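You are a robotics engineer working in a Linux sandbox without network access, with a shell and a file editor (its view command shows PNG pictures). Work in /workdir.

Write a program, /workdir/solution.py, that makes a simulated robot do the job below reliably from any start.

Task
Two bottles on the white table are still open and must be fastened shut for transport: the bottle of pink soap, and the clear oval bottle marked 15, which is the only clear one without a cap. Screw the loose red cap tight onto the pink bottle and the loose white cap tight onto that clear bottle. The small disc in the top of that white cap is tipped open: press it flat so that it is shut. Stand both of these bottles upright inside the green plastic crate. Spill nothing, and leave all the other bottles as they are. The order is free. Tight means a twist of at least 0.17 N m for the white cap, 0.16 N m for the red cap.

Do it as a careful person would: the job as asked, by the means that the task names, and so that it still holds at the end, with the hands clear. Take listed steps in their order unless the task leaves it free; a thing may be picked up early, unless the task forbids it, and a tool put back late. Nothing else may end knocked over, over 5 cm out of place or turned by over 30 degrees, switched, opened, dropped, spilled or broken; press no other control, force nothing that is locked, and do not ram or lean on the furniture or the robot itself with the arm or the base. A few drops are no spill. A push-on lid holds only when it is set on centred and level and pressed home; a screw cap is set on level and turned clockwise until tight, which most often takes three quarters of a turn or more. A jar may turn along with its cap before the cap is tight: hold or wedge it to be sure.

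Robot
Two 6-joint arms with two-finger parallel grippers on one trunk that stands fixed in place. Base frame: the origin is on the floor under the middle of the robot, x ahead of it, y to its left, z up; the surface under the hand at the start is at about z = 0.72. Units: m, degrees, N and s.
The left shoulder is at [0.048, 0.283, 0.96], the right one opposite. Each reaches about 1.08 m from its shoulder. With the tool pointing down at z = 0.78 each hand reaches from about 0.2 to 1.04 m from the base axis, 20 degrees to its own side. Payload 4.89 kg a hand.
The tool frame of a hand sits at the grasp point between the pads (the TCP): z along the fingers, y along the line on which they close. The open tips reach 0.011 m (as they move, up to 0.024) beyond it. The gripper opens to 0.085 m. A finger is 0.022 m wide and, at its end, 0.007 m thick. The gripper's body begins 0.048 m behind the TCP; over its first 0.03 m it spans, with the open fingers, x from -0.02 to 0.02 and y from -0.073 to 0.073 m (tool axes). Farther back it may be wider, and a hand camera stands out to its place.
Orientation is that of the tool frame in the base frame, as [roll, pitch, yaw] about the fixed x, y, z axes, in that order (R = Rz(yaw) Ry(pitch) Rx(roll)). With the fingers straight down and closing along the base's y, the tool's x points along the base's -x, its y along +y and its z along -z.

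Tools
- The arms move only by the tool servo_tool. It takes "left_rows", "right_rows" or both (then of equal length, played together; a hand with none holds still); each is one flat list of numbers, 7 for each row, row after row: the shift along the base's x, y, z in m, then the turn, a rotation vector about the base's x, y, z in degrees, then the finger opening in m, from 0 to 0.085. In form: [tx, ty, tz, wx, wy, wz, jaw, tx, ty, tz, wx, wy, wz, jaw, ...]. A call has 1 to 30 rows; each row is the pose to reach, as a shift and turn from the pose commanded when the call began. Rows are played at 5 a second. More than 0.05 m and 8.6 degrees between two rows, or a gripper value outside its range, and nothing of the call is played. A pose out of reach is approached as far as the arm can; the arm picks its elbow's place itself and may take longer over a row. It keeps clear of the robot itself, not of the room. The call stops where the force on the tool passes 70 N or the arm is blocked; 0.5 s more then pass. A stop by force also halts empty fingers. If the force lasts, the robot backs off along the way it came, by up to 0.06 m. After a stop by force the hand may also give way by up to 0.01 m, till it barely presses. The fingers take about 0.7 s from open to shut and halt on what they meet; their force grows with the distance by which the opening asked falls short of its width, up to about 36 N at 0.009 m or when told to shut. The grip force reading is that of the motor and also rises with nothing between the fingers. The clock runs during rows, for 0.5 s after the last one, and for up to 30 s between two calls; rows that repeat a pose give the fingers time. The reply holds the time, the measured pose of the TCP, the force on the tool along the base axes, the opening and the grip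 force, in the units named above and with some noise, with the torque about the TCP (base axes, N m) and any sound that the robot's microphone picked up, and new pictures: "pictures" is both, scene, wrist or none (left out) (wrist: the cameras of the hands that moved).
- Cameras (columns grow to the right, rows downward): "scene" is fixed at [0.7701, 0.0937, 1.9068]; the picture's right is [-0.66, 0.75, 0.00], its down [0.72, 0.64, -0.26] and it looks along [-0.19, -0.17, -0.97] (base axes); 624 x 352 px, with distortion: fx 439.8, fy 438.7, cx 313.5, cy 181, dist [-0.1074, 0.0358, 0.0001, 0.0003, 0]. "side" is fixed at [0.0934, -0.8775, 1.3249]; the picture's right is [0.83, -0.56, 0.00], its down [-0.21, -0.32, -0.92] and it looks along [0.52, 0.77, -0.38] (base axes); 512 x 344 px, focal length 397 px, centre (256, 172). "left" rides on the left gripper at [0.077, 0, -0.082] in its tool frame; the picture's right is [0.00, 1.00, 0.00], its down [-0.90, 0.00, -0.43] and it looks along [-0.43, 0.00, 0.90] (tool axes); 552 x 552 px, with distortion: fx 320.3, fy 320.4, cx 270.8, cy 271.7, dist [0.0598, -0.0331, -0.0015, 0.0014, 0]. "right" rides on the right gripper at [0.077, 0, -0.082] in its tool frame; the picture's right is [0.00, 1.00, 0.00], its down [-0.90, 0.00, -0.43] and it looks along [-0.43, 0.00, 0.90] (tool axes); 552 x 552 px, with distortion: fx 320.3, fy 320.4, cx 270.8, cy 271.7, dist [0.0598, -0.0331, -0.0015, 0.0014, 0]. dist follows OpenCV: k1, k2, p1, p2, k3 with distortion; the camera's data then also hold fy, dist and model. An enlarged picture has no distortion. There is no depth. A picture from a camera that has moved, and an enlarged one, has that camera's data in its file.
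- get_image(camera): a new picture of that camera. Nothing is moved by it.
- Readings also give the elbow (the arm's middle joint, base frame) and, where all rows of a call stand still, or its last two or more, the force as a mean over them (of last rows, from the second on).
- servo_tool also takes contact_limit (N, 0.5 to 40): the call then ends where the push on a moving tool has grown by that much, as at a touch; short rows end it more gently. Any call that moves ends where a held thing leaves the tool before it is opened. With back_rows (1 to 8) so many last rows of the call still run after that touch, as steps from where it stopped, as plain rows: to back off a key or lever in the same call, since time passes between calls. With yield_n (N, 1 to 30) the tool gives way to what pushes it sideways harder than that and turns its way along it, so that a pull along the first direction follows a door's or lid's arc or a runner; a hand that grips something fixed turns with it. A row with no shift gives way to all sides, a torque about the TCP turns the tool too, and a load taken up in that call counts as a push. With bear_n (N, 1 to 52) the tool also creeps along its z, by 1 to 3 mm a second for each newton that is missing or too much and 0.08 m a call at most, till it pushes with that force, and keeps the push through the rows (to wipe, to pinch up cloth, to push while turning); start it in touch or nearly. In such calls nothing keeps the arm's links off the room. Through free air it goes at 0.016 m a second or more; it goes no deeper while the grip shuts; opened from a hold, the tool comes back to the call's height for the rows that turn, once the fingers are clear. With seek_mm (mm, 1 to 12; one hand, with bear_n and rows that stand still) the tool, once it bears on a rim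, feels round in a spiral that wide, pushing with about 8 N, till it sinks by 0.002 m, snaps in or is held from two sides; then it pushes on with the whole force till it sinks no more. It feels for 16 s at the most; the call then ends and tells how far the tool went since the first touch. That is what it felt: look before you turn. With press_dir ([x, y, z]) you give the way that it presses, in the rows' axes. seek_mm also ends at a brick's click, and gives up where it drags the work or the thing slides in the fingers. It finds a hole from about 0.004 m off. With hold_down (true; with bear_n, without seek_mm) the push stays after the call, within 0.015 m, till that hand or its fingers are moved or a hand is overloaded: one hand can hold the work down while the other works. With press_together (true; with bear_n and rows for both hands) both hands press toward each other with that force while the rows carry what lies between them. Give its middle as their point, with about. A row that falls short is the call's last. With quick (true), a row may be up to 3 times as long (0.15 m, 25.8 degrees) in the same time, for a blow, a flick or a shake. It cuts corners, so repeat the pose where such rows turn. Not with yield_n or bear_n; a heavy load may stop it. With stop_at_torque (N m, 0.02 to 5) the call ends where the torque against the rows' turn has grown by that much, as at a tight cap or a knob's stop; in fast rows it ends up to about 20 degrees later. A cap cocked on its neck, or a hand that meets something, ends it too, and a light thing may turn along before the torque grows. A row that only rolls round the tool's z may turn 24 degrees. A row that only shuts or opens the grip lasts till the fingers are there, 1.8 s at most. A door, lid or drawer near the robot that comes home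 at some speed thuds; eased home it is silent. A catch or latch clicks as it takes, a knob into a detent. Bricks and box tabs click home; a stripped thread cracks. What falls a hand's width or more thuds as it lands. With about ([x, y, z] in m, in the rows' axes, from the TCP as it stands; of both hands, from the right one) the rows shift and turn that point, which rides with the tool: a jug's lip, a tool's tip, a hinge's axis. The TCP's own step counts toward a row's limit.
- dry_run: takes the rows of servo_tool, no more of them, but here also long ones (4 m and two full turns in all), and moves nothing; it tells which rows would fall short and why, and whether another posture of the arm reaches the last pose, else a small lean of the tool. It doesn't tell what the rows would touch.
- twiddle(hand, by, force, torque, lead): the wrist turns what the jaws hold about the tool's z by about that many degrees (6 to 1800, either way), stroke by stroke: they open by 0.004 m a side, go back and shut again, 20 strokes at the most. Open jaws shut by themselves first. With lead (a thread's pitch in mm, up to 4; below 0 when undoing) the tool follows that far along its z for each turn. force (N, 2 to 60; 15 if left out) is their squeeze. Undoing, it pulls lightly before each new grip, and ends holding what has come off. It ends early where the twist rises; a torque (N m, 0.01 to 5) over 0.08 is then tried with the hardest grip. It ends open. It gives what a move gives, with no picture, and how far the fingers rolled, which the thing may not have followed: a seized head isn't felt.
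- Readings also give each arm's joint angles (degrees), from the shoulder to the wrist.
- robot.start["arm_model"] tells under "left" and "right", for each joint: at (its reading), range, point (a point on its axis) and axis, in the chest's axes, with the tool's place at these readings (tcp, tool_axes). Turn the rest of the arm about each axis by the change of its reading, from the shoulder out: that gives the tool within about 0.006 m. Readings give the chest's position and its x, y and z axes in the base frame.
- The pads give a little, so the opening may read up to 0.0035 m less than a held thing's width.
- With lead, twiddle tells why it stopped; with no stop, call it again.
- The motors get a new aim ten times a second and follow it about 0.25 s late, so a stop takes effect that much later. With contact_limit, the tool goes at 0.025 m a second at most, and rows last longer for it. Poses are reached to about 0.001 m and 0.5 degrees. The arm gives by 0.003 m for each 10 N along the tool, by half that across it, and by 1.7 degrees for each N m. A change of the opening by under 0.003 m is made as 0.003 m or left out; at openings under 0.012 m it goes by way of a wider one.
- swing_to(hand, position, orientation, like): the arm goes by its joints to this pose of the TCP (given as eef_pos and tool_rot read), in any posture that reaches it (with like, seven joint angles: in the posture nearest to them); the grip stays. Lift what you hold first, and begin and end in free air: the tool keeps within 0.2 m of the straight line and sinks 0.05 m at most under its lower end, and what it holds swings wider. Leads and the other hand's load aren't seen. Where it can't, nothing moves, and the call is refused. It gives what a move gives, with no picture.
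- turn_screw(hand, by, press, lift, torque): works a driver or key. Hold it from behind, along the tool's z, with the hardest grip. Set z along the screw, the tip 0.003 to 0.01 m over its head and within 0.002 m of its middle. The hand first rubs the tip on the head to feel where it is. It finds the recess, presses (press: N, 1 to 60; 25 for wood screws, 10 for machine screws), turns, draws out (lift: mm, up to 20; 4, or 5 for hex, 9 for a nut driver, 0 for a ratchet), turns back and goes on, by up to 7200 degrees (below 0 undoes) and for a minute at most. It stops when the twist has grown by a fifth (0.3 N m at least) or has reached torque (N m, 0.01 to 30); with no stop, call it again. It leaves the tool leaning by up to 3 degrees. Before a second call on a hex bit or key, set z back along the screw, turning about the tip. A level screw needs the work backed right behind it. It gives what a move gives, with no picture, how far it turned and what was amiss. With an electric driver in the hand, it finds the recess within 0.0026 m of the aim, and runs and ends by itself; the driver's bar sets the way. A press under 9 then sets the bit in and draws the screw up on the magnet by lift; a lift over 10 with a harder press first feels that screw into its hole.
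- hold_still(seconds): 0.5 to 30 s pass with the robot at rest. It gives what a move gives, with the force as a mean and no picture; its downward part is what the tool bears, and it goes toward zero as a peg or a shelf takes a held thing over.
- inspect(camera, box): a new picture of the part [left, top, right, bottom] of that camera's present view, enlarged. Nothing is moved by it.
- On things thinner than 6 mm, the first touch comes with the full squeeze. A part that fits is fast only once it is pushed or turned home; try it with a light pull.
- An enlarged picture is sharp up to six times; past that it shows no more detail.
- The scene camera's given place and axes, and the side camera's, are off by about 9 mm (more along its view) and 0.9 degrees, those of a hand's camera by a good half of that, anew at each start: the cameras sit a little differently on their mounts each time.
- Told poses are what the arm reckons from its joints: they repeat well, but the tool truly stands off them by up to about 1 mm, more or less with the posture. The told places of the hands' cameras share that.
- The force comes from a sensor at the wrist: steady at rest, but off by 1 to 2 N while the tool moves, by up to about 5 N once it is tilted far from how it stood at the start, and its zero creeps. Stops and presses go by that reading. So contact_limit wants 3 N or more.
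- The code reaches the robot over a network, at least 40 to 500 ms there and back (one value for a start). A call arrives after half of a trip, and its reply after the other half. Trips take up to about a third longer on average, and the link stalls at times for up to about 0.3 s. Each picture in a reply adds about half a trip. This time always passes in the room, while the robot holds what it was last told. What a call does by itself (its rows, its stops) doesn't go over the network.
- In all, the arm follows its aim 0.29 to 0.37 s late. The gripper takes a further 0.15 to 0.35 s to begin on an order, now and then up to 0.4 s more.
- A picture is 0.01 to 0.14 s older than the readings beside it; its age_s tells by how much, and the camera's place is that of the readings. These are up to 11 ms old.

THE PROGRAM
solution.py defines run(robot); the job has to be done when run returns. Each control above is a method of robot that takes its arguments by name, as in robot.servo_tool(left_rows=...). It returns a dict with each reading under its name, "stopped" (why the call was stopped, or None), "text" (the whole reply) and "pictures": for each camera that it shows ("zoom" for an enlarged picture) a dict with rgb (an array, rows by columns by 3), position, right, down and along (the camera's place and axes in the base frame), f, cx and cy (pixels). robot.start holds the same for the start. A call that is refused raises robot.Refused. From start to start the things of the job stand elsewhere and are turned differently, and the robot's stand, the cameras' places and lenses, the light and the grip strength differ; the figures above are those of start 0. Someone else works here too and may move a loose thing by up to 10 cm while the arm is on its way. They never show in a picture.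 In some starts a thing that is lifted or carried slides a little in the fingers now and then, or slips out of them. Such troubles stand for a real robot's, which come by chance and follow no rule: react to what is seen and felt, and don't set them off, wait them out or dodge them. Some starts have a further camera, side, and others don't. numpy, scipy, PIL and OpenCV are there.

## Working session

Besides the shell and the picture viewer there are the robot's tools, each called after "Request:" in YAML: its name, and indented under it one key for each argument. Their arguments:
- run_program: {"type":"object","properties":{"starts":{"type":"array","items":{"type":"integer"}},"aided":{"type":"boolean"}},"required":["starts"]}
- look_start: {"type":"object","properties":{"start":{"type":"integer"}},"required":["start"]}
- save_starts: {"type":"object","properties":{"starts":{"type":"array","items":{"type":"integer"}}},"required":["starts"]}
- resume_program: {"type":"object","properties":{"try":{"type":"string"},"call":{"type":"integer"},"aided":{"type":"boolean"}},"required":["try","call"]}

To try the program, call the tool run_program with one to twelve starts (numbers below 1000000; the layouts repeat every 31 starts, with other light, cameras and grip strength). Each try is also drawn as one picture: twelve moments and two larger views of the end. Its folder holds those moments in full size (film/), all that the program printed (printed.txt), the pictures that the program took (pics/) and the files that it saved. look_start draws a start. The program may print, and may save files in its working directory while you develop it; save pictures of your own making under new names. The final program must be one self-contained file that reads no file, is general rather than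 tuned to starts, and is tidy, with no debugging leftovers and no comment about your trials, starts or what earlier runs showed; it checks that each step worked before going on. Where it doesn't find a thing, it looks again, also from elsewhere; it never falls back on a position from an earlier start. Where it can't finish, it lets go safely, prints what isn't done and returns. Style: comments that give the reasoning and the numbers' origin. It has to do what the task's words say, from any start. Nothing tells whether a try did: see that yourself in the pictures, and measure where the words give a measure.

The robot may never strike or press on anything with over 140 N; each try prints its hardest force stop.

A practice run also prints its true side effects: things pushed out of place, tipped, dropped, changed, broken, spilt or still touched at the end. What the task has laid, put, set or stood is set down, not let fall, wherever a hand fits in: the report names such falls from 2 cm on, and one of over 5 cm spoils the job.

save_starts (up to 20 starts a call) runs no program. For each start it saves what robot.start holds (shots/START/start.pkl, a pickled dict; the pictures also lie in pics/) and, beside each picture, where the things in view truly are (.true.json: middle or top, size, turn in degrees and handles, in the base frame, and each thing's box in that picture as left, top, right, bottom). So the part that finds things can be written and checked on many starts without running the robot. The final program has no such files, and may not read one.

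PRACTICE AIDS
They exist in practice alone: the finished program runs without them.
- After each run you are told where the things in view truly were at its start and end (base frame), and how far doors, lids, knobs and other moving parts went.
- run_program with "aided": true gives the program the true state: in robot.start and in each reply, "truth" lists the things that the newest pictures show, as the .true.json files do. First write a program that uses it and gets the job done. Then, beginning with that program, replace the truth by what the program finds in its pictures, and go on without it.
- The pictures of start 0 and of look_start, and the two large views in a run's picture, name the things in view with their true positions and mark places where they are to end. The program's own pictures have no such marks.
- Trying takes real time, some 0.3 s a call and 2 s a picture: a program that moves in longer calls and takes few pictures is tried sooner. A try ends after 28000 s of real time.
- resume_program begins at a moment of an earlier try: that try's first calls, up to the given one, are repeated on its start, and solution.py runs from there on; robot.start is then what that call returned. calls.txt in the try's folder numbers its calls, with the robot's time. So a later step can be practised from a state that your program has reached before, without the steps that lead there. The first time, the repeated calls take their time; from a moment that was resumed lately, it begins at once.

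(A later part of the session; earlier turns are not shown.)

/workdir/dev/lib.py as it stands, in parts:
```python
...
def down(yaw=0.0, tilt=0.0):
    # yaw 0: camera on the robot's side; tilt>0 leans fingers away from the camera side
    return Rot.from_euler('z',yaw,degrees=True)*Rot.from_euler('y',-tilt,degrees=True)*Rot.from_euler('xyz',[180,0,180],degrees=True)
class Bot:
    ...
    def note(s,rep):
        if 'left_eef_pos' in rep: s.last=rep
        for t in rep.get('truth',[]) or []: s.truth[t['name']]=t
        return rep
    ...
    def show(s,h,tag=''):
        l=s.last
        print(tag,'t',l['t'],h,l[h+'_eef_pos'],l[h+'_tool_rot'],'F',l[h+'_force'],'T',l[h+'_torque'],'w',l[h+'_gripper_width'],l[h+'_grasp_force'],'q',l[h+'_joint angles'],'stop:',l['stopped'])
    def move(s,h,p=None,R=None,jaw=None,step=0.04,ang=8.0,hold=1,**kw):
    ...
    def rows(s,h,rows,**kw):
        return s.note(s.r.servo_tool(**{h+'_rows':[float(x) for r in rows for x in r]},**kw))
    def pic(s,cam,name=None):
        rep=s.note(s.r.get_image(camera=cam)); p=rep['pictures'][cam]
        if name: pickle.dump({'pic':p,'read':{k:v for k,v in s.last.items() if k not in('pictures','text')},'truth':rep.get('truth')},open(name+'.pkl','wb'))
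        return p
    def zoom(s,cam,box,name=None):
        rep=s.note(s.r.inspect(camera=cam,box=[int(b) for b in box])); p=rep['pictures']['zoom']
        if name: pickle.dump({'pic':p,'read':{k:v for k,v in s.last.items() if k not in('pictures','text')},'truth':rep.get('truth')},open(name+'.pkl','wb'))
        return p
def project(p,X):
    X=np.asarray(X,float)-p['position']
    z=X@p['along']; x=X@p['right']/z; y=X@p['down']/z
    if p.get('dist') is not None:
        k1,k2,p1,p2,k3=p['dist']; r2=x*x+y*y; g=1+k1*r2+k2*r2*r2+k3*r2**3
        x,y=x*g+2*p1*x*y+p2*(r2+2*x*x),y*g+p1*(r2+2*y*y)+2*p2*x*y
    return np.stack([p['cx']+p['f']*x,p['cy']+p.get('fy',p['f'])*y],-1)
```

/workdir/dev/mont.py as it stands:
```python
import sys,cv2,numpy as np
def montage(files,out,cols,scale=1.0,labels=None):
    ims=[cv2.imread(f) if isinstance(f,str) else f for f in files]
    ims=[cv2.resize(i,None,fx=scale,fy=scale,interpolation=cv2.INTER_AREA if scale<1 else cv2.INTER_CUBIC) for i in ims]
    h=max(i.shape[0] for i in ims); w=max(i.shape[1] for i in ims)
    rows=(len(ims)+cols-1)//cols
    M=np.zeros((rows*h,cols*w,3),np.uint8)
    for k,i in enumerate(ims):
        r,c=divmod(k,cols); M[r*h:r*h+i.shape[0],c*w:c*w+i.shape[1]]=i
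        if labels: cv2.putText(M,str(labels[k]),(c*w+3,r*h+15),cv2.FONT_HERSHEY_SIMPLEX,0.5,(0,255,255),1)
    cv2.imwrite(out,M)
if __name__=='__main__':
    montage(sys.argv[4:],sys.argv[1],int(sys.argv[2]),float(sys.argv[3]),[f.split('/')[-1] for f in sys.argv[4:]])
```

Request:
run_program:
  starts: [1]
  aided: true

```text
start 1: the program ran to its end; ended at 26 s after 25 calls; force stops 0; side effects: none; picture: runs/003_start1/film.png
truly, at the start (base frame, m): pink soap bottle middle [0.676, 0.071, 0.792], turned 64.0 degrees; oil bottle middle [0.654, 0.41, 0.797], turned -9.0 degrees; first oil bottle press disc middle [0.5, 0.22, 0.745], turned to 22.0 degrees (shut 0.0, open 22.0); plastic crate middle [0.601, -0.344, 0.805], turned 177.0 degrees; white cap middle [0.5, 0.22, 0.731], turned -90.0 degrees; red cap middle [0.51, 0.08, 0.73], turned -90.0 degrees
truly, at the end (base frame, m): pink soap bottle middle [0.676, 0.071, 0.792], turned 64.0 degrees; oil bottle middle [0.654, 0.41, 0.797], turned -9.0 degrees; first oil bottle press disc middle [0.5, 0.22, 0.745], turned to 22.0 degrees (shut 0.0, open 22.0); plastic crate middle [0.601, -0.344, 0.805], turned 177.0 degrees; red cap middle [0.51, 0.08, 0.73], turned -90.0 degrees; white cap middle [0.5, 0.22, 0.731], turned -90.0 degrees; second oil bottle press disc middle [1.009, 0.11, 0.882], turned to 0.0 degrees (shut 0.0, open 22.0); third oil bottle press disc middle [1.008, 0.002, 0.882], turned to 0.0 degrees (shut 0.0, open 22.0); white cap middle [1.009, 0.11, 0.868], turned -107.0 degrees; maroon rag middle [0.867, 0.23, 0.731], its own corners [[0.827, 0.368, 0.721], [0.751, 0.143, 0.727], [0.926, 0.132, 0.724], [0.961, 0.28, 0.725]], 63% lying open; white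 cap middle [1.008, 0.002, 0.868], turned -86.0 degrees; masking tape roll middle [0.939, 0.029, 0.729], turned -70.0 degrees; blank oil bottle middle [1.009, 0.11, 0.797], turned -107.0 degrees; oil bottle middle [1.008, 0.002, 0.797], turned -86.0 degrees; far sanitiser bottle press disc middle [1.059, 0.021, 0.882], turned to 0.0 degrees (shut 0.0, open 22.0); white cap middle [1.059, 0.021, 0.868], turned 166.0 degrees
truly, parts that move: first oil bottle press disc turns from 0 (shut) to 22 (open) degrees: 22 at the start, 22 to 22 on the way, 22 at the end; near sanitiser bottle press disc turns from 0 (shut) to 22 (open) degrees: 14 at the start, 14 to 14 on the way, 14 at the end; second oil bottle press disc turns from 0 (shut) to 22 (open) degrees: 0 at the start, 0 to 0 on the way, 0 at the end; third oil bottle press disc turns from 0 (shut) to 22 (open) degrees: 0 at the start, 0 to 0 on the way, 0 at the end; far sanitiser bottle press disc turns from 0 (shut) to 22 (open) degrees: 0 at the start, 0 to 0 on the way, 0 at the end
e": "maroon rag", "centre": [0.867, 0.23, 0.731], "corners": [[0.958, 0.284, 0.725], [0.827, 0.368, 0.721], [0.751, 0.143, 0.727], [0.93, 0.135, 0.723]], "top_z": 0.761, "own_corners": [[0.827, 0.368, 0.721], [0.751, 0.143, 0.727], [0.926, 0.132, 0.724], [0.961, 0.28, 0.725]], "lies_open": 0.63}, "masking tape roll": {"name": "masking tape roll", "centre": [0.939, 0.029, 0.729], "size": [0.086, 0.086, 0.019], "yaw": -70.0, "tilt": 0, "foot_top_z": [0.72, 0.739]}, "blue marker cap": {"name": "blue marker cap", "centre": [0.92, 0.41, 0.731], "size": [0.022, 0.019, 0.036], "yaw": -109.0, "tilt": 90, "foot_top_z": [0.717, 0.745]}, "near sanitiser bottle press disc": {"name": "near sanitiser bottle press disc", "centre": [1.011, 0.322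, 0.882], "handles": [[1.007, 0.328, 0.882]], "moves": "turns", "axis": [-0.79, -0.62, 0.0], "pivot": [1.012, 0.322, 0.881], "now": 14.0, "shut_open": [0.0, 22.0]}, "sanitiser bottle": {"name": "sanitiser bottle", "centre": [1.012, 0.322, 0.797], "size": [0.065, 0.036, 0.154], "yaw": -52.0, "tilt": 0, "foot_top_z": [0.72, 0.874]}, "blue marker": {"name": "blue marker", "centre": [0.974, 0.39, 0.729], "size": [0.018, 0.018, 0.13], "yaw": -109.0, "tilt": 90, "foot_top_z": [0.718, 0.741]}, "black phone": {"name": "black phone", "centre": [0.997, 0.477, 0.725], "size": [0.079, 0.167, 0.01], "yaw": -78.0, "tilt": 0, "foot_top_z": [0.72, 0.73]}, "foil tape roll": {"name": "foil tape roll", "centre": [1.052, 0.401, 0.741], "size": [0.043, 0.042, 0.052], "yaw": -150.0, "tilt": 90, "foot_top_z": [0.716, 0.766]}, "second oil bottle press disc": {"name": "second oil bottle press disc", "centre": [1.009, 0.11, 0.882], "handles": [[1.015, 0.106, 0.884]], "moves": "turns", "axis": [0.45, 0.89, 0.0], "pivot": [1.009, 0.11, 0.881], "now": 0.0, "shut_open": [0.0, 22.0]}, "third oil bottle press disc": {"name": "third oil bottle press disc", "centre": [1.008, 0.002, 0.882], "handles": [[1.006, -0.004, 0.884]], "moves": "turns", "axis": [0.96, -0.28, 0.0], "pivot": [1.008, 0.002, 0.881], "now": 0.0, "shut_open": [0.0, 22.0]}, "blank oil bottle": {"name": "blank oil bottle", "centre": [1.009, 0.11, 0.797], "size": [0.065, 0.036, 0.154], "yaw": -107.0, "tilt": 0, "foot_top_z": [0.72, 0.874]}, "far sanitiser bottle press disc": {"name": "far sanitiser bottle press disc", "centre": [1.059, 0.021, 0.882], "handles": [[1.065, 0.017, 0.884]], "moves": "turns", "axis": [0.56, 0.83, 0.0], "pivot": [1.059, 0.021, 0.881], "now": 0.0, "shut_open": [0.0, 22.0]}}
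```

```bash
cd /workdir; ls runs runs/003_start1 runs/003_start1/pics; cut -c1-400 runs/003_start1/printed.txt | head -60; cat runs/003_start1/calls.txt | cut -c1-200| head; python3 dev/mont.py dev/m1.png 4 0.85 $(ls runs/003_start1/pics/*.png | tail -13)
```

```text
runs:
003_start1

runs/003_start1:
calls.txt
film
film.png
oil_a.pkl
oil_z.pkl
pics
pink_a.pkl
pink_z.pkl
printed.txt
rc_a.pkl
rc_z.pkl
solution.py
wc_a.pkl
wc_z.pkl

runs/003_start1/pics:
000_left.json
000_left.png
000_right.json
000_right.png
000_scene.json
000_scene.png
000_side.json
000_side.png
003_left.json
003_left.png
004_zoom.json
004_zoom.png
009_left.json
009_left.png
010_zoom.json
010_zoom.png
015_left.json
015_left.png
016_zoom.json
016_zoom.png
021_left.json
021_left.png
022_zoom.json
022_zoom.png
025_side.json
025_side.png
026_zoom.json
026_zoom.png
027_zoom.json
027_zoom.png
028_zoom.json
028_zoom.png
029_zoom.json
029_zoom.png
{"pink soap bottle": {"name": "pink soap bottle", "centre": [0.676, 0.071, 0.792], "size": [0.057, 0.057, 0.145], "yaw": 64.0, "tilt": 0, "foot_top_z": [0.72, 0.865]}, "oil bottle": {"name": "oil bottle", "centre": [0.654, 0.41, 0.797], "size": [0.065, 0.036, 0.154], "yaw": -9.0, "tilt": 0, "foot_top_z": [0.72, 0.874]}, "first oil bottle press disc": {"name": "first oil bottle press disc", "centre
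wc t 2.0 left [0.4994, 0.2199, 0.9803] [179.9, 0.0, 180.0] F [-0.1, 0.6, 0.8] T [-0.08, 0.0, 0.0] w 0.0851 0.0 q [8.4, 1.0, 0.0, 113.5, 114.5, 90.1, 8.5] stop: None
wc t 4.1 left [0.5003, 0.2202, 0.7936] [-180.0, -0.1, 180.0] F [-0.6, 0.0, 0.2] T [0.0, -0.07, 0.0] w 0.0851 0.1 q [8.3, 19.8, 0.0, 125.9, 145.6, 90.0, 8.4] stop: None
{'position': array([0.4231, 0.221 , 0.8754]), 'right': array([-0.0005,  1.    ,  0.0007]), 'down': array([0.9031, 0.0001, 0.4295]), 'along': array([ 0.4295,  0.0009, -0.9031]), 'f': 1476.3, 'cx': 289.0, 'cy': 150.6, 'age_s': 0.031, 'rgb': (552, 552, 3)}
t: 4.1
left_eef_pos: [0.5003, 0.2202, 0.7936]
left_tool_rot: [-180.0, -0.1, 180.0]
left_force: [-0.6, 0.0, 0.2]
left_torque: [0.0, -0.07, 0.0]
left_gripper_width: 0.0851
left_grasp_force: 0.1
left_joint angles: [8.3, 19.8, 0.0, 125.9, 145.6, 90.0, 8.4]
left_elbow: [0.2018, 0.392, 1.36]
right_eef_pos: [0.5504, -0.1054, 1.1322]
right_tool_rot: [-180.0, 0.1, 180.0]
right_force: [0.0, -0.2, 0.1]
right_torque: [0.03, 0.0, -0.01]
right_gripper_width: 0.0851
right_grasp_force: 0.1
right_joint angles: [19.4, 10.2, 0.0, 80.5, 90.7, 90.0, 19.4]
right_elbow: [0.1282, -0.389, 1.378]
left joints allow a turn about the tool's z of: [180.0, -160.0]
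chest position: [0.0003, 0.0, 0.96]
chest axes: [[1.0, 0.0, 0.0001], [0.0, 1.0, 0.0], [-0.0001, 0.0, 1.0]]
rc t 8.3 left [0.5093, 0.0794, 0.9797] [179.9, 0.1, -180.0] F [-0.1, 0.2, 0.2] T [-0.01, 0.01, -0.01] w 0.0851 0.0 q [23.5, 11.8, 0.0, 101.4, 113.3, 90.1, 23.5] stop: None
rc t 10.3 left [0.5101, 0.0803, 0.789] [180.0, 0.1, -180.0] F [-0.2, -0.2, 1.0] T [0.04, -0.01, 0.0] w 0.0851 0.0 q [23.3, 28.1, 0.0, 112.8, 141.0, 90.1, 23.4] stop: None
{'position': array([0.433 , 0.081 , 0.8704]), 'right': array([-0.0003,  1.    ,  0.0003]), 'down': array([0.9016, 0.0002, 0.4326]), 'along': array([ 0.4326,  0.0005, -0.9016]), 'f': 1476.3, 'cx': 289.0, 'cy': 155.3, 'age_s': 0.028, 'rgb': (552, 552, 3)}
t: 10.3
left_eef_pos: [0.5101, 0.0803, 0.789]
left_tool_rot: [180.0, 0.1, -180.0]
left_force: [-0.2, -0.2, 1.0]
left_torque: [0.04, -0.01, 0.0]
left_gripper_width: 0.0851
left_grasp_force: 0.0
left_joint angles: [23.3, 28.1, 0.0, 112.8, 141.0, 90.1, 23.4]
left_elbow: [0.241, 0.334, 1.3349]
right_eef_pos: [0.5504, -0.1054, 1.1322]
right_tool_rot: [-180.0, 0.1, 180.0]
right_force: [0.0, 0.1, 0.3]
right_torque: [-0.01, 0.01, -0.01]
right_gripper_width: 0.0851
right_grasp_force: 0.2
right_joint angles: [19.4, 10.2, 0.0, 80.5, 90.7, 90.0, 19.4]
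right_elbow: [0.1279, -0.3891, 1.3779]
left joints allow a turn about the tool's z of: [190.0, -150.0]
chest position: [0.0002, 0.0, 0.96]
chest axes: [[1.0, 0.0, 0.0001], [0.0, 1.0, 0.0], [-0.0001, 0.0, 1.0]]
oil t 15.5 left [0.6536, 0.4096, 0.9797] [-179.9, -0.1, -180.0] F [-0.1, -0.2, -0.3] T [0.03, 0.0, -0.01] w 0.0851 0.1 q [-12.1, 15.8, 0.0, 96.2, 111.9, 89.9, -12.1] stop: None
oil t 16.9 left [0.654, 0.41, 0.9241] [-179.9, -0.1, -180.0] F [-0.2, 0.6, 0.4] T [-0.08, -0.02, 0.01] w 0.0851 0.1 q [-12.1, 19.1, 0.0, 100.7, 119.8, 89.9, -12.1] stop: None
{'position': array([0.577 , 0.4109, 1.006 ]), 'right': array([ 0.0002,  1.    , -0.0013]), 'down': array([0.9035, 0.0004, 0.4288]), 'along': array([ 0.4288, -0.0013, -0.9034]), 'f': 1477.3, 'cx': 284.3, 'cy': 155.2, 'age_s': 0.015, 'rgb': (552, 552, 3)}
t: 16.9
left_eef_pos: [0.654, 0.41, 0.9241]
left_tool_rot: [-179.9, -0.1, -180.0]
left_force: [-0.2, 0.6, 0.4]
left_torque: [-0.08, -0.02, 0.01]
left_gripper_width: 0.0851
left_grasp_force: 0.1
left_joint angles: [-12.1, 19.1, 0.0, 100.7, 119.8, 89.9, -12.1]
left_elbow: [0.1979, 0.4419, 1.3621]
right_eef_pos: [0.5503, -0.1054, 1.1322]
1 2.0 s servo_tool
2 4.1 s servo_tool
3 4.2 s get_image
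4 4.5 s inspect
5 6.5 s servo_tool
6 8.3 s servo_tool
7 10.3 s servo_tool
8 10.4 s get_image
9 10.7 s inspect
10 12.7 s servo_tool
```

View /workdir/dev/m1.png

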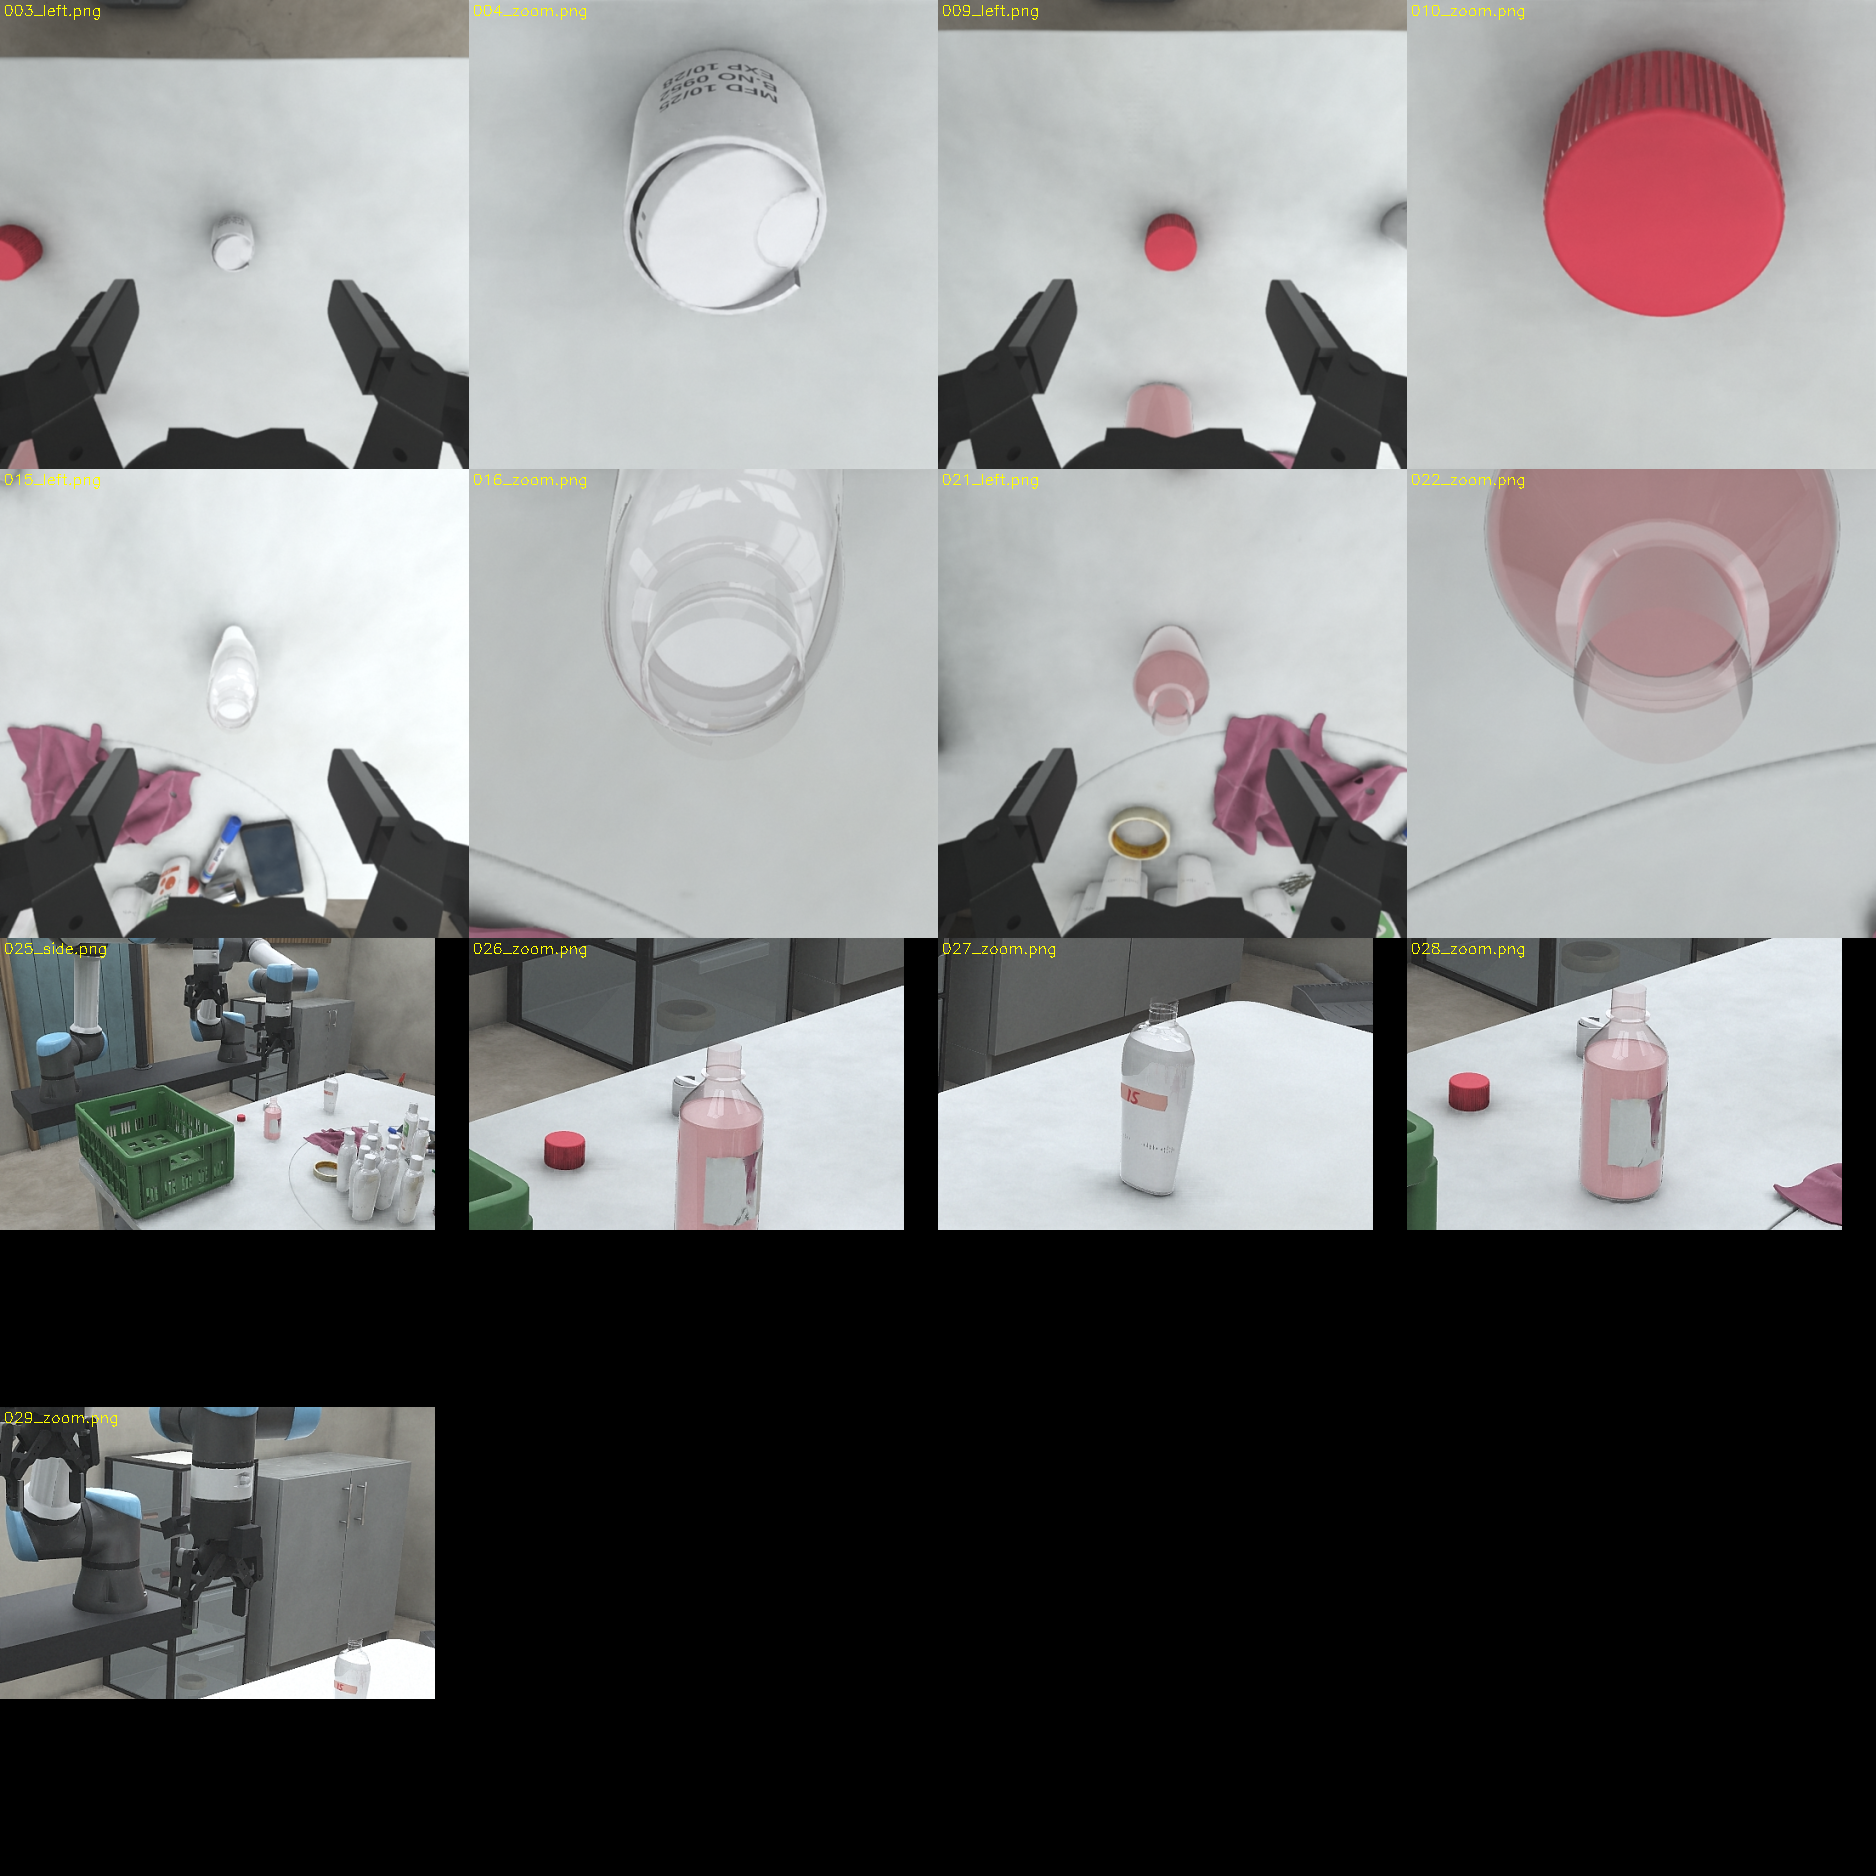

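```bash
cd /workdir; cat > dev/e2.py <<'E'
def run(robot):
    b=Bot(robot); T=b.truth
    h='left'
    rc=np.array([0.51,0.08,0.739]); pink=np.array([0.676,0.071,0.865])
    def tr():
        rep=b.note(robot.get_image(camera='side'))
        for t in rep['truth']:
            if t['name'] in('pink soap bottle','red cap'): print('   ',{k:v for k,v in t.items() if k not in('box','size')})
        return rep['pictures']['side']
    def side():
        p=tr(); u=project(p,pink); b.zoom('side',[u[0]-35,u[1]-25,u[0]+35,u[1]+25])
    Y=90
    b.move(h,[rc[0],rc[1],0.98],down(Y),jaw=0.055); b.show(h)
    b.move(h,[rc[0],rc[1],0.78],down(Y)); b.show(h)
    b.move(h,[rc[0],rc[1],0.748],down(Y),step=0.01); b.show(h)
    b.move(h,jaw=0.0,hold=3); b.show(h,'grip')
    b.move(h,[rc[0],rc[1],0.93],down(Y)); b.show(h,'lift'); b.pic(h); tr()
    b.move(h,[pink[0],pink[1],0.93],down(Y)); b.show(h)
    b.move(h,[pink[0],pink[1],0.90],down(Y)); b.show(h); b.pic(h); side()
    b.move(h,[pink[0],pink[1],0.87],down(Y),step=0.002,contact_limit=4); b.show(h,'touch'); print(b.last['text']); side()
    for k in range(8):
        b.rows(h,[[0,0,0,0,0,-10*i,0] for i in (1,2,3)],bear_n=8,stop_at_torque=0.25); b.show(h,'turn')
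        b.note(robot.hold_still(seconds=0.5)); b.show(h,'   still')
        tr()
    print(b.last['text'])
    side(); b.pic(h)
E
cat dev/lib.py dev/e2.py > solution.py
```

```text
(no output)
```

Request:
run_program:
  starts: [1]
  aided: true

```text
start 1: the program ran to its end; ended at 42 s after 42 calls; force stops 0; side effects: soap/cap is still touched; picture: runs/004_start1/film.png
truly, at the start (base frame, m): pink soap bottle middle [0.676, 0.071, 0.792], turned 64.0 degrees; oil bottle middle [0.654, 0.41, 0.797], turned -9.0 degrees; first oil bottle press disc middle [0.5, 0.22, 0.745], turned to 22.0 degrees (shut 0.0, open 22.0); plastic crate middle [0.601, -0.344, 0.805], turned 177.0 degrees; white cap middle [0.5, 0.22, 0.731], turned -90.0 degrees; red cap middle [0.51, 0.08, 0.73], turned -90.0 degrees
truly, at the end (base frame, m): pink soap bottle middle [0.677, 0.07, 0.793], turned 50.0 degrees; oil bottle middle [0.654, 0.41, 0.797], turned -9.0 degrees; first oil bottle press disc middle [0.5, 0.22, 0.745], turned to 22.0 degrees (shut 0.0, open 22.0); plastic crate middle [0.601, -0.344, 0.805], turned 177.0 degrees; red cap middle [0.677, 0.07, 0.86], turned 30.0 degrees; white cap middle [0.5, 0.22, 0.731], turned -90.0 degrees; maroon rag middle [0.867, 0.23, 0.731], its own corners [[0.827, 0.368, 0.721], [0.751, 0.143, 0.727], [0.926, 0.132, 0.724], [0.961, 0.28, 0.725]], 63% lying open; masking tape roll middle [0.939, 0.029, 0.729], turned -70.0 degrees; second oil bottle press disc middle [1.009, 0.11, 0.882], turned to 0.0 degrees (shut 0.0, open 22.0); white cap middle [1.009, 0.11, 0.868], turned -107.0 degrees; third oil bottle press disc middle [1.008, 0.002, 0.882], turned to 0.0 degrees (shut 0.0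, open 22.0); white cap middle [1.008, 0.002, 0.868], turned -86.0 degrees; blank oil bottle middle [1.009, 0.11, 0.797], turned -107.0 degrees; oil bottle middle [1.008, 0.002, 0.797], turned -86.0 degrees; far sanitiser bottle press disc middle [1.059, 0.021, 0.882], turned to 0.0 degrees (shut 0.0, open 22.0); white cap middle [1.059, 0.021, 0.868], turned 166.0 degrees
truly, parts that move: first oil bottle press disc turns from 0 (shut) to 22 (open) degrees: 22 at the start, 22 to 22 on the way, 22 at the end; second oil bottle press disc turns from 0 (shut) to 22 (open) degrees: 0 at the start, 0 to 0 on the way, 0 at the end; third oil bottle press disc turns from 0 (shut) to 22 (open) degrees: 0 at the start, 0 to 0 on the way, 0 at the end; far sanitiser bottle press disc turns from 0 (shut) to 22 (open) degrees: 0 at the start, 0 to 0 on the way, 0 at the end
179.7, 0.2, 90.1] F [0.4, -0.3, 5.8] T [0.05, 0.01, 0.01] w 0.0297 36.5 q [18.6, 35.7, 0.0, 82.4, 118.4, 90.0, -71.3] stop: None
    {'name': 'pink soap bottle', 'centre': [0.677, 0.07, 0.793], 'yaw': 50.0, 'tilt': 1, 'foot_top_z': [0.72, 0.866]}
    {'name': 'red cap', 'centre': [0.677, 0.07, 0.861], 'yaw': 90.0, 'tilt': 1, 'foot_top_z': [0.851, 0.871]}
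turn t 36.9 left [0.6764, 0.0713, 0.8792] [179.5, -0.1, 60.3] F [0.7, 0.0, 8.2] T [0.03, 0.06, 0.02] w 0.0297 36.9 q [18.6, 35.7, 0.0, 82.5, 118.6, 90.0, -101.1] stop: None
   still t 38.0 left [0.6763, 0.0713, 0.8792] [179.5, -0.1, 60.2] F [0.6, -0.1, 7.9] T [0.03, 0.04, 0.0] w 0.0297 36.4 q [18.6, 35.7, 0.0, 82.5, 118.6, 90.0, -101.2] stop: None
    {'name': 'pink soap bottle', 'centre': [0.677, 0.07, 0.793], 'yaw': 50.0, 'tilt': 1, 'foot_top_z': [0.72, 0.866]}
    {'name': 'red cap', 'centre': [0.676, 0.071, 0.86], 'yaw': 60.0, 'tilt': 1, 'foot_top_z': [0.851, 0.87]}
turn t 39.6 left [0.6769, 0.0707, 0.8788] [179.8, -0.3, 30.1] F [0.6, -0.1, 7.6] T [0.0, 0.06, 0.03] w 0.0297 36.8 q [18.6, 35.8, 0.0, 82.2, 118.4, 90.1, -131.3] stop: None
   still t 40.7 left [0.6769, 0.0707, 0.8788] [179.8, -0.3, 30.0] F [0.7, -0.2, 7.8] T [0.0, 0.08, 0.0] w 0.0297 36.5 q [18.6, 35.8, 0.0, 82.2, 118.4, 90.1, -131.4] stop: None
    {'name': 'pink soap bottle', 'centre': [0.677, 0.07, 0.793], 'yaw': 50.0, 'tilt': 0, 'foot_top_z': [0.72, 0.865]}
    {'name': 'red cap', 'centre': [0.677, 0.07, 0.86], 'yaw': 30.0, 'tilt': 1, 'foot_top_z': [0.85, 0.87]}
t: 40.7
left_eef_pos: [0.6769, 0.0707, 0.8788]
left_tool_rot: [179.8, -0.3, 30.0]
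left_force: [0.7, -0.2, 7.8]
left_mean force: [0.63, -0.15, 7.8]
left_torque: [0.0, 0.08, 0.0]
left_gripper_width: 0.0297
left_grasp_force: 36.5
left_joint angles: [18.6, 35.8, 0.0, 82.2, 118.4, 90.1, -131.4]
left_elbow: [0.2939, 0.334, 1.305]
right_eef_pos: [0.5502, -0.1053, 1.1323]
right_tool_rot: [-180.0, 0.1, 180.0]
right_force: [-0.2, 0.1, 0.2]
right_mean force: [-0.27, -0.02, -0.09]
right_torque: [-0.01, -0.03, -0.02]
right_gripper_width: 0.0851
right_grasp_force: 0.1
right_joint angles: [19.4, 10.2, 0.0, 80.5, 90.7, 90.0, 19.4]
right_elbow: [0.1279, -0.388, 1.378]
chest position: [0.0002, 0.0, 0.96]
chest axes: [[1.0, 0.0, 0.0002], [0.0, 1.0, 0.0], [-0.0002, 0.0, 1.0]]
    {'name': 'pink soap bottle', 'centre': [0.677, 0.07, 0.793], 'yaw': 50.0, 'tilt': 0, 'foot_top_z': [0.72, 0.865]}
    {'name': 'red cap', 'centre': [0.677, 0.07, 0.86], 'yaw': 30.0, 'tilt': 1, 'foot_top_z': [0.85, 0.87]}
```

```bash
cd /workdir; grep -v "^left_\|^right_\|^chest" runs/004_start1/printed.txt | cut -c1-220; python3 dev/mont.py dev/m1.png 3 0.9 $(ls runs/004_start1/pics/*.png | grep -v "000_\|side")
```

```text
 t 3.4 left [0.51, 0.0797, 0.9798] [-179.8, 0.2, -90.2] F [-0.2, 0.2, 0.3] T [-0.02, -0.01, 0.01] w 0.0551 0.0 q [23.5, 11.9, 0.0, 101.3, 113.3, 90.2, 113.3] stop: None
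 t 5.3 left [0.5096, 0.0805, 0.78] [179.7, 0.0, -89.9] F [0.1, 0.2, 0.8] T [-0.01, 0.02, 0.0] w 0.0551 0.0 q [23.2, 29.1, 0.0, 112.9, 141.8, 89.8, 113.4] stop: None
 t 7.1 left [0.5109, 0.0801, 0.7483] [-179.9, -0.2, -89.8] F [0.0, 0.2, 0.2] T [-0.03, 0.01, 0.0] w 0.0551 0.1 q [23.2, 32.9, 0.0, 113.6, 146.7, 89.8, 113.4] stop: None
grip t 9.3 left [0.5108, 0.0801, 0.7483] [-179.9, -0.2, -89.8] F [0.2, 0.2, 0.2] T [-0.02, 0.04, -0.01] w 0.0297 36.9 q [23.2, 32.9, 0.0, 113.6, 146.7, 89.8, 113.4] stop: None
lift t 11.3 left [0.5092, 0.0796, 0.9296] [-179.9, -0.2, -89.8] F [-0.1, 0.5, -0.2] T [-0.07, 0.0, -0.02] w 0.0297 36.6 q [23.3, 14.9, 0.0, 105.7, 120.8, 89.8, 113.5] stop: None
    {'name': 'pink soap bottle', 'centre': [0.676, 0.071, 0.792], 'yaw': 64.0, 'tilt': 0, 'foot_top_z': [0.72, 0.865]}
    {'name': 'red cap', 'centre': [0.51, 0.08, 0.911], 'yaw': -90.0, 'tilt': 0, 'foot_top_z': [0.901, 0.921]}
 t 13.7 left [0.6768, 0.071, 0.9304] [-179.9, 0.3, -90.4] F [-0.3, 0.1, 0.1] T [-0.01, -0.04, -0.02] w 0.0297 36.6 q [18.7, 33.0, 0.0, 78.6, 111.6, 90.3, 108.3] stop: None
 t 14.9 left [0.6756, 0.0709, 0.9] [179.9, -0.2, -89.9] F [-0.1, 0.5, 0.4] T [-0.06, -0.01, -0.01] w 0.0297 36.3 q [18.6, 34.5, 0.0, 80.9, 115.4, 89.8, 108.7] stop: None
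    {'name': 'pink soap bottle', 'centre': [0.676, 0.071, 0.792], 'yaw': 64.0, 'tilt': 0, 'foot_top_z': [0.72, 0.865]}
    {'name': 'red cap', 'centre': [0.676, 0.071, 0.881], 'yaw': -90.0, 'tilt': 0, 'foot_top_z': [0.872, 0.891]}
touch t 18.7 left [0.676, 0.0716, 0.8805] [179.9, -0.2, -89.9] F [-1.1, 0.4, 1.2] T [-0.03, -0.08, 0.0] w 0.0297 36.9 q [18.5, 35.7, 0.0, 82.1, 117.7, 89.8, 108.6] stop: stopped in row 12 (left hand): the force on the to
t: 18.7
left joints allow a turn about the tool's z of: [280.0, -60.0]
stopped in row 12 (left hand): the force on the tool changed by as much as was asked; the commanded pose now lies on the row's line, as far along as the tool got
    {'name': 'pink soap bottle', 'centre': [0.676, 0.072, 0.793], 'yaw': 64.0, 'tilt': 0, 'foot_top_z': [0.72, 0.865]}
    {'name': 'red cap', 'centre': [0.676, 0.072, 0.862], 'yaw': -90.0, 'tilt': 0, 'foot_top_z': [0.852, 0.872]}
turn t 20.5 left [0.677, 0.0717, 0.8803] [-179.8, -0.1, -119.8] F [-0.1, 0.8, 7.8] T [0.04, 0.07, 0.02] w 0.0297 37.1 q [18.5, 35.8, 0.0, 82.0, 118.0, 89.9, 78.7] stop: None
   still t 21.6 left [0.6771, 0.0717, 0.8803] [-179.8, -0.1, -119.9] F [0.0, 1.0, 7.8] T [0.0, 0.08, 0.0] w 0.0297 36.3 q [18.5, 35.8, 0.0, 82.0, 118.0, 89.9, 78.7] stop: None
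    {'name': 'pink soap bottle', 'centre': [0.677, 0.072, 0.793], 'yaw': 56.0, 'tilt': 0, 'foot_top_z': [0.72, 0.865]}
    {'name': 'red cap', 'centre': [0.677, 0.071, 0.862], 'yaw': -120.0, 'tilt': 0, 'foot_top_z': [0.852, 0.871]}
turn t 23.2 left [0.6766, 0.0719, 0.8801] [-179.7, 0.0, -149.7] F [0.4, 0.6, 8.0] T [-0.06, 0.07, 0.02] w 0.0297 36.6 q [18.5, 35.7, 0.0, 82.2, 118.1, 89.8, 48.7] stop: None
   still t 24.3 left [0.6766, 0.0719, 0.8801] [-179.7, 0.0, -149.8] F [0.5, 0.3, 8.2] T [-0.02, 0.09, 0.02] w 0.0297 36.6 q [18.5, 35.7, 0.0, 82.2, 118.1, 89.8, 48.7] stop: None
    {'name': 'pink soap bottle', 'centre': [0.677, 0.072, 0.793], 'yaw': 56.0, 'tilt': 0, 'foot_top_z': [0.72, 0.865]}
    {'name': 'red cap', 'centre': [0.677, 0.072, 0.862], 'yaw': -150.0, 'tilt': 0, 'foot_top_z': [0.852, 0.871]}
turn t 25.9 left [0.6766, 0.0714, 0.8799] [-179.9, 0.2, -179.8] F [0.9, 0.6, 8.0] T [-0.09, 0.16, 0.03] w 0.0297 36.7 q [18.6, 35.7, 0.0, 82.2, 118.1, 90.0, 18.8] stop: None
   still t 27.1 left [0.6766, 0.0715, 0.8799] [-179.9, 0.2, -179.8] F [0.7, 0.5, 8.1] T [-0.09, 0.1, 0.0] w 0.0297 36.5 q [18.6, 35.7, 0.0, 82.2, 118.1, 90.0, 18.7] stop: None
    {'name': 'pink soap bottle', 'centre': [0.678, 0.071, 0.793], 'yaw': 54.0, 'tilt': 0, 'foot_top_z': [0.72, 0.865]}
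    {'name': 'red cap', 'centre': [0.677, 0.071, 0.861], 'yaw': -180.0, 'tilt': 1, 'foot_top_z': [0.852, 0.871]}
turn t 28.7 left [0.6764, 0.0713, 0.8797] [179.9, 0.3, 150.3] F [0.2, 0.4, 7.9] T [0.01, 0.12, 0.01] w 0.0297 37.0 q [18.6, 35.7, 0.0, 82.2, 118.2, 90.0, -11.1] stop: None
   still t 29.8 left [0.6763, 0.0713, 0.8797] [179.9, 0.3, 150.2] F [0.2, 0.5, 7.9] T [-0.01, 0.11, -0.01] w 0.0297 36.9 q [18.6, 35.7, 0.0, 82.3, 118.2, 90.0, -11.2] stop: None
    {'name': 'pink soap bottle', 'centre': [0.677, 0.071, 0.793], 'yaw': 53.0, 'tilt': 0, 'foot_top_z': [0.72, 0.865]}
    {'name': 'red cap', 'centre': [0.677, 0.071, 0.861], 'yaw': 150.0, 'tilt': 1, 'foot_top_z': [0.851, 0.871]}
turn t 31.4 left [0.6765, 0.0716, 0.8795] [179.9, 0.2, 120.1] F [0.7, 0.1, 7.9] T [0.04, 0.11, 0.02] w 0.0297 37.2 q [18.5, 35.7, 0.0, 82.3, 118.2, 90.0, -41.4] stop: None
   still t 32.5 left [0.6764, 0.0715, 0.8795] [179.9, 0.2, 120.0] F [0.6, 0.0, 8.0] T [0.04, 0.08, 0.0] w 0.0297 37.1 q [18.5, 35.7, 0.0, 82.3, 118.3, 90.0, -41.5] stop: None
    {'name': 'pink soap bottle', 'centre': [0.677, 0.071, 0.793], 'yaw': 53.0, 'tilt': 0, 'foot_top_z': [0.72, 0.865]}
    {'name': 'red cap', 'centre': [0.677, 0.071, 0.861], 'yaw': 120.0, 'tilt': 1, 'foot_top_z': [0.851, 0.871]}
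turn t 34.1 left [0.6762, 0.071, 0.8793] [179.7, 0.1, 90.2] F [0.5, -0.3, 5.9] T [0.06, 0.02, 0.02] w 0.0297 36.5 q [18.6, 35.7, 0.0, 82.4, 118.4, 90.0, -71.2] stop: None
   still t 35.3 left [0.6762, 0.071, 0.8793] [179.7, 0.2, 90.1] F [0.4, -0.3, 5.8] T [0.05, 0.01, 0.01] w 0.0297 36.5 q [18.6, 35.7, 0.0, 82.4, 118.4, 90.0, -71.3] stop: None
    {'name': 'pink soap bottle', 'centre': [0.677, 0.07, 0.793], 'yaw': 50.0, 'tilt': 1, 'foot_top_z': [0.72, 0.866]}
    {'name': 'red cap', 'centre': [0.677, 0.07, 0.861], 'yaw': 90.0, 'tilt': 1, 'foot_top_z': [0.851, 0.871]}
turn t 36.9 left [0.6764, 0.0713, 0.8792] [179.5, -0.1, 60.3] F [0.7, 0.0, 8.2] T [0.03, 0.06, 0.02] w 0.0297 36.9 q [18.6, 35.7, 0.0, 82.5, 118.6, 90.0, -101.1] stop: None
   still t 38.0 left [0.6763, 0.0713, 0.8792] [179.5, -0.1, 60.2] F [0.6, -0.1, 7.9] T [0.03, 0.04, 0.0] w 0.0297 36.4 q [18.6, 35.7, 0.0, 82.5, 118.6, 90.0, -101.2] stop: None
    {'name': 'pink soap bottle', 'centre': [0.677, 0.07, 0.793], 'yaw': 50.0, 'tilt': 1, 'foot_top_z': [0.72, 0.866]}
    {'name': 'red cap', 'centre': [0.676, 0.071, 0.86], 'yaw': 60.0, 'tilt': 1, 'foot_top_z': [0.851, 0.87]}
turn t 39.6 left [0.6769, 0.0707, 0.8788] [179.8, -0.3, 30.1] F [0.6, -0.1, 7.6] T [0.0, 0.06, 0.03] w 0.0297 36.8 q [18.6, 35.8, 0.0, 82.2, 118.4, 90.1, -131.3] stop: None
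   still t 40.7 left [0.6769, 0.0707, 0.8788] [179.8, -0.3, 30.0] F [0.7, -0.2, 7.8] T [0.0, 0.08, 0.0] w 0.0297 36.5 q [18.6, 35.8, 0.0, 82.2, 118.4, 90.1, -131.4] stop: None
    {'name': 'pink soap bottle', 'centre': [0.677, 0.07, 0.793], 'yaw': 50.0, 'tilt': 0, 'foot_top_z': [0.72, 0.865]}
    {'name': 'red cap', 'centre': [0.677, 0.07, 0.86], 'yaw': 30.0, 'tilt': 1, 'foot_top_z': [0.85, 0.87]}
t: 40.7
    {'name': 'pink soap bottle', 'centre': [0.677, 0.07, 0.793], 'yaw': 50.0, 'tilt': 0, 'foot_top_z': [0.72, 0.865]}
    {'name': 'red cap', 'centre': [0.677, 0.07, 0.86], 'yaw': 30.0, 'tilt': 1, 'foot_top_z': [0.85, 0.87]}
```

View /workdir/dev/m1.png

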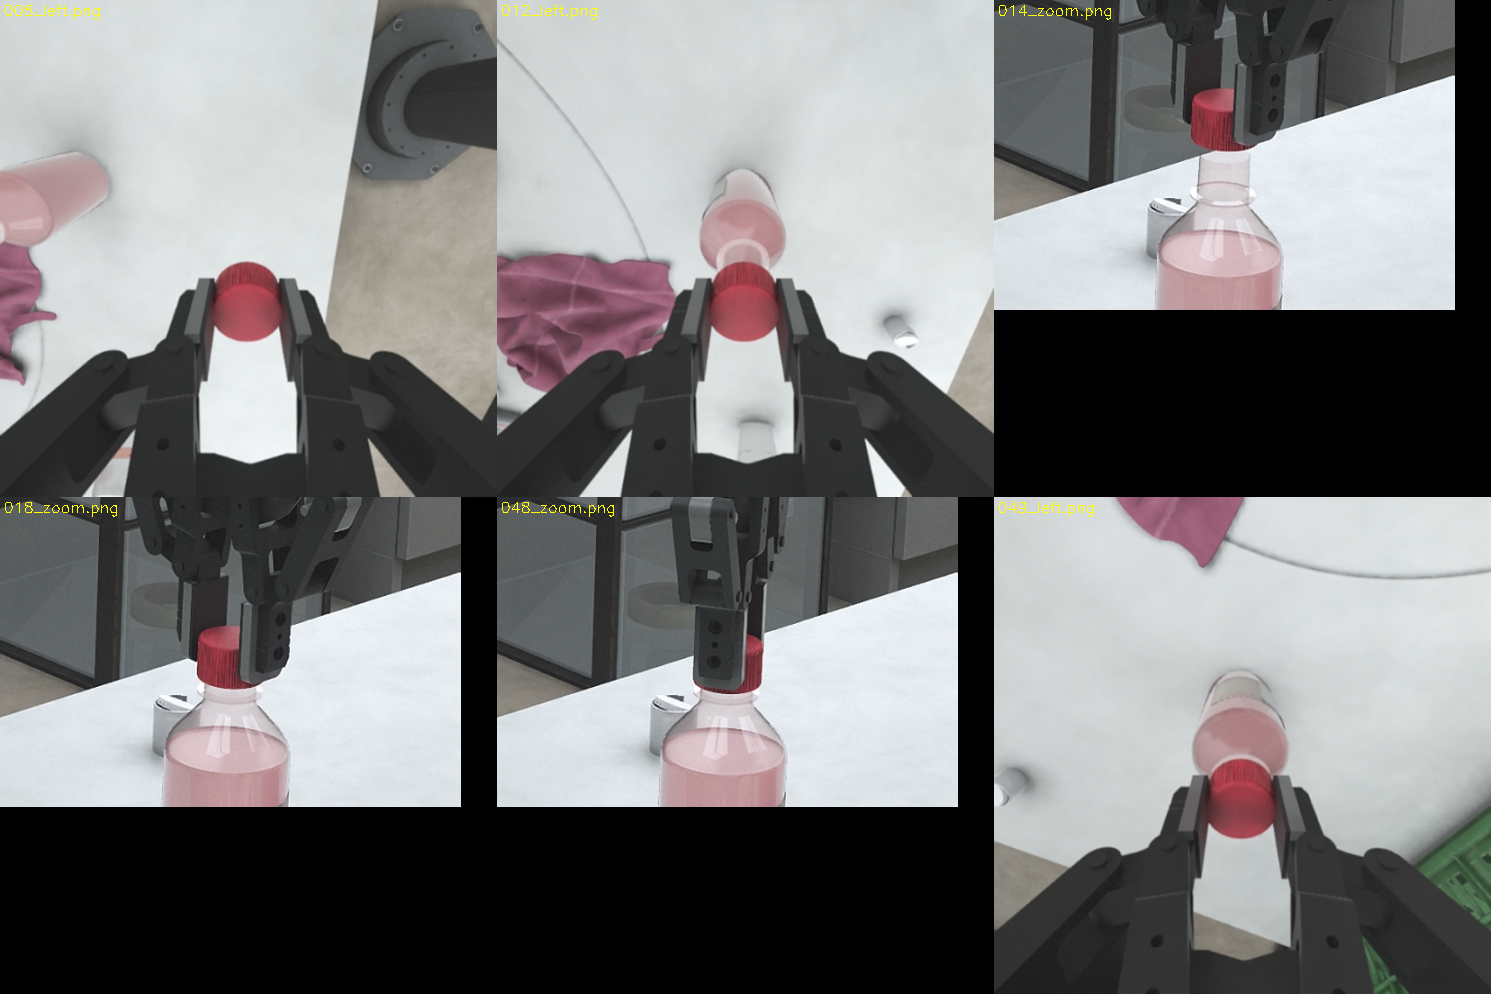

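```bash
cd /workdir; cat > dev/e3.py <<'E'
def run(robot):
    b=Bot(robot); T=b.truth
    h='left'
    pink=np.array([0.676,0.071,0.865])
    def tr():
        rep=b.note(robot.get_image(camera='side'))
        print('   ',[(t['name'][:4],t['centre'],t['yaw'],t['tilt']) for t in rep['truth'] if t['name'] in('pink soap bottle','red cap')])
        return rep['pictures']['side']
    def side():
        p=tr(); u=project(p,pink); b.zoom('side',[u[0]-35,u[1]-25,u[0]+35,u[1]+25])
    b.rows(h,[[0,0,0,0,0,0,0.05]]*2); b.show(h,'open'); tr()
    b.rows(h,[[0,0,0,0,0,24*i,0.05] for i in range(1,12)]); b.show(h,'back'); tr()
    b.rows(h,[[0,0,0,0,0,0,0.0]]*3); b.show(h,'shut'); tr()
    for k,bear in enumerate([8,8,8,8,15,15,25,25,35,35,45,45]):
        b.rows(h,[[0,0,0,0,0,-5*i,0] for i in (1,2,3,4)],bear_n=bear,stop_at_torque=0.3); b.show(h,'turn %d'%bear)
        b.note(robot.hold_still(seconds=0.5)); b.show(h,'   still')
        tr()
    side(); b.pic(h)
E
cat dev/lib.py dev/e3.py > solution.py
```

```text
(no output)
```

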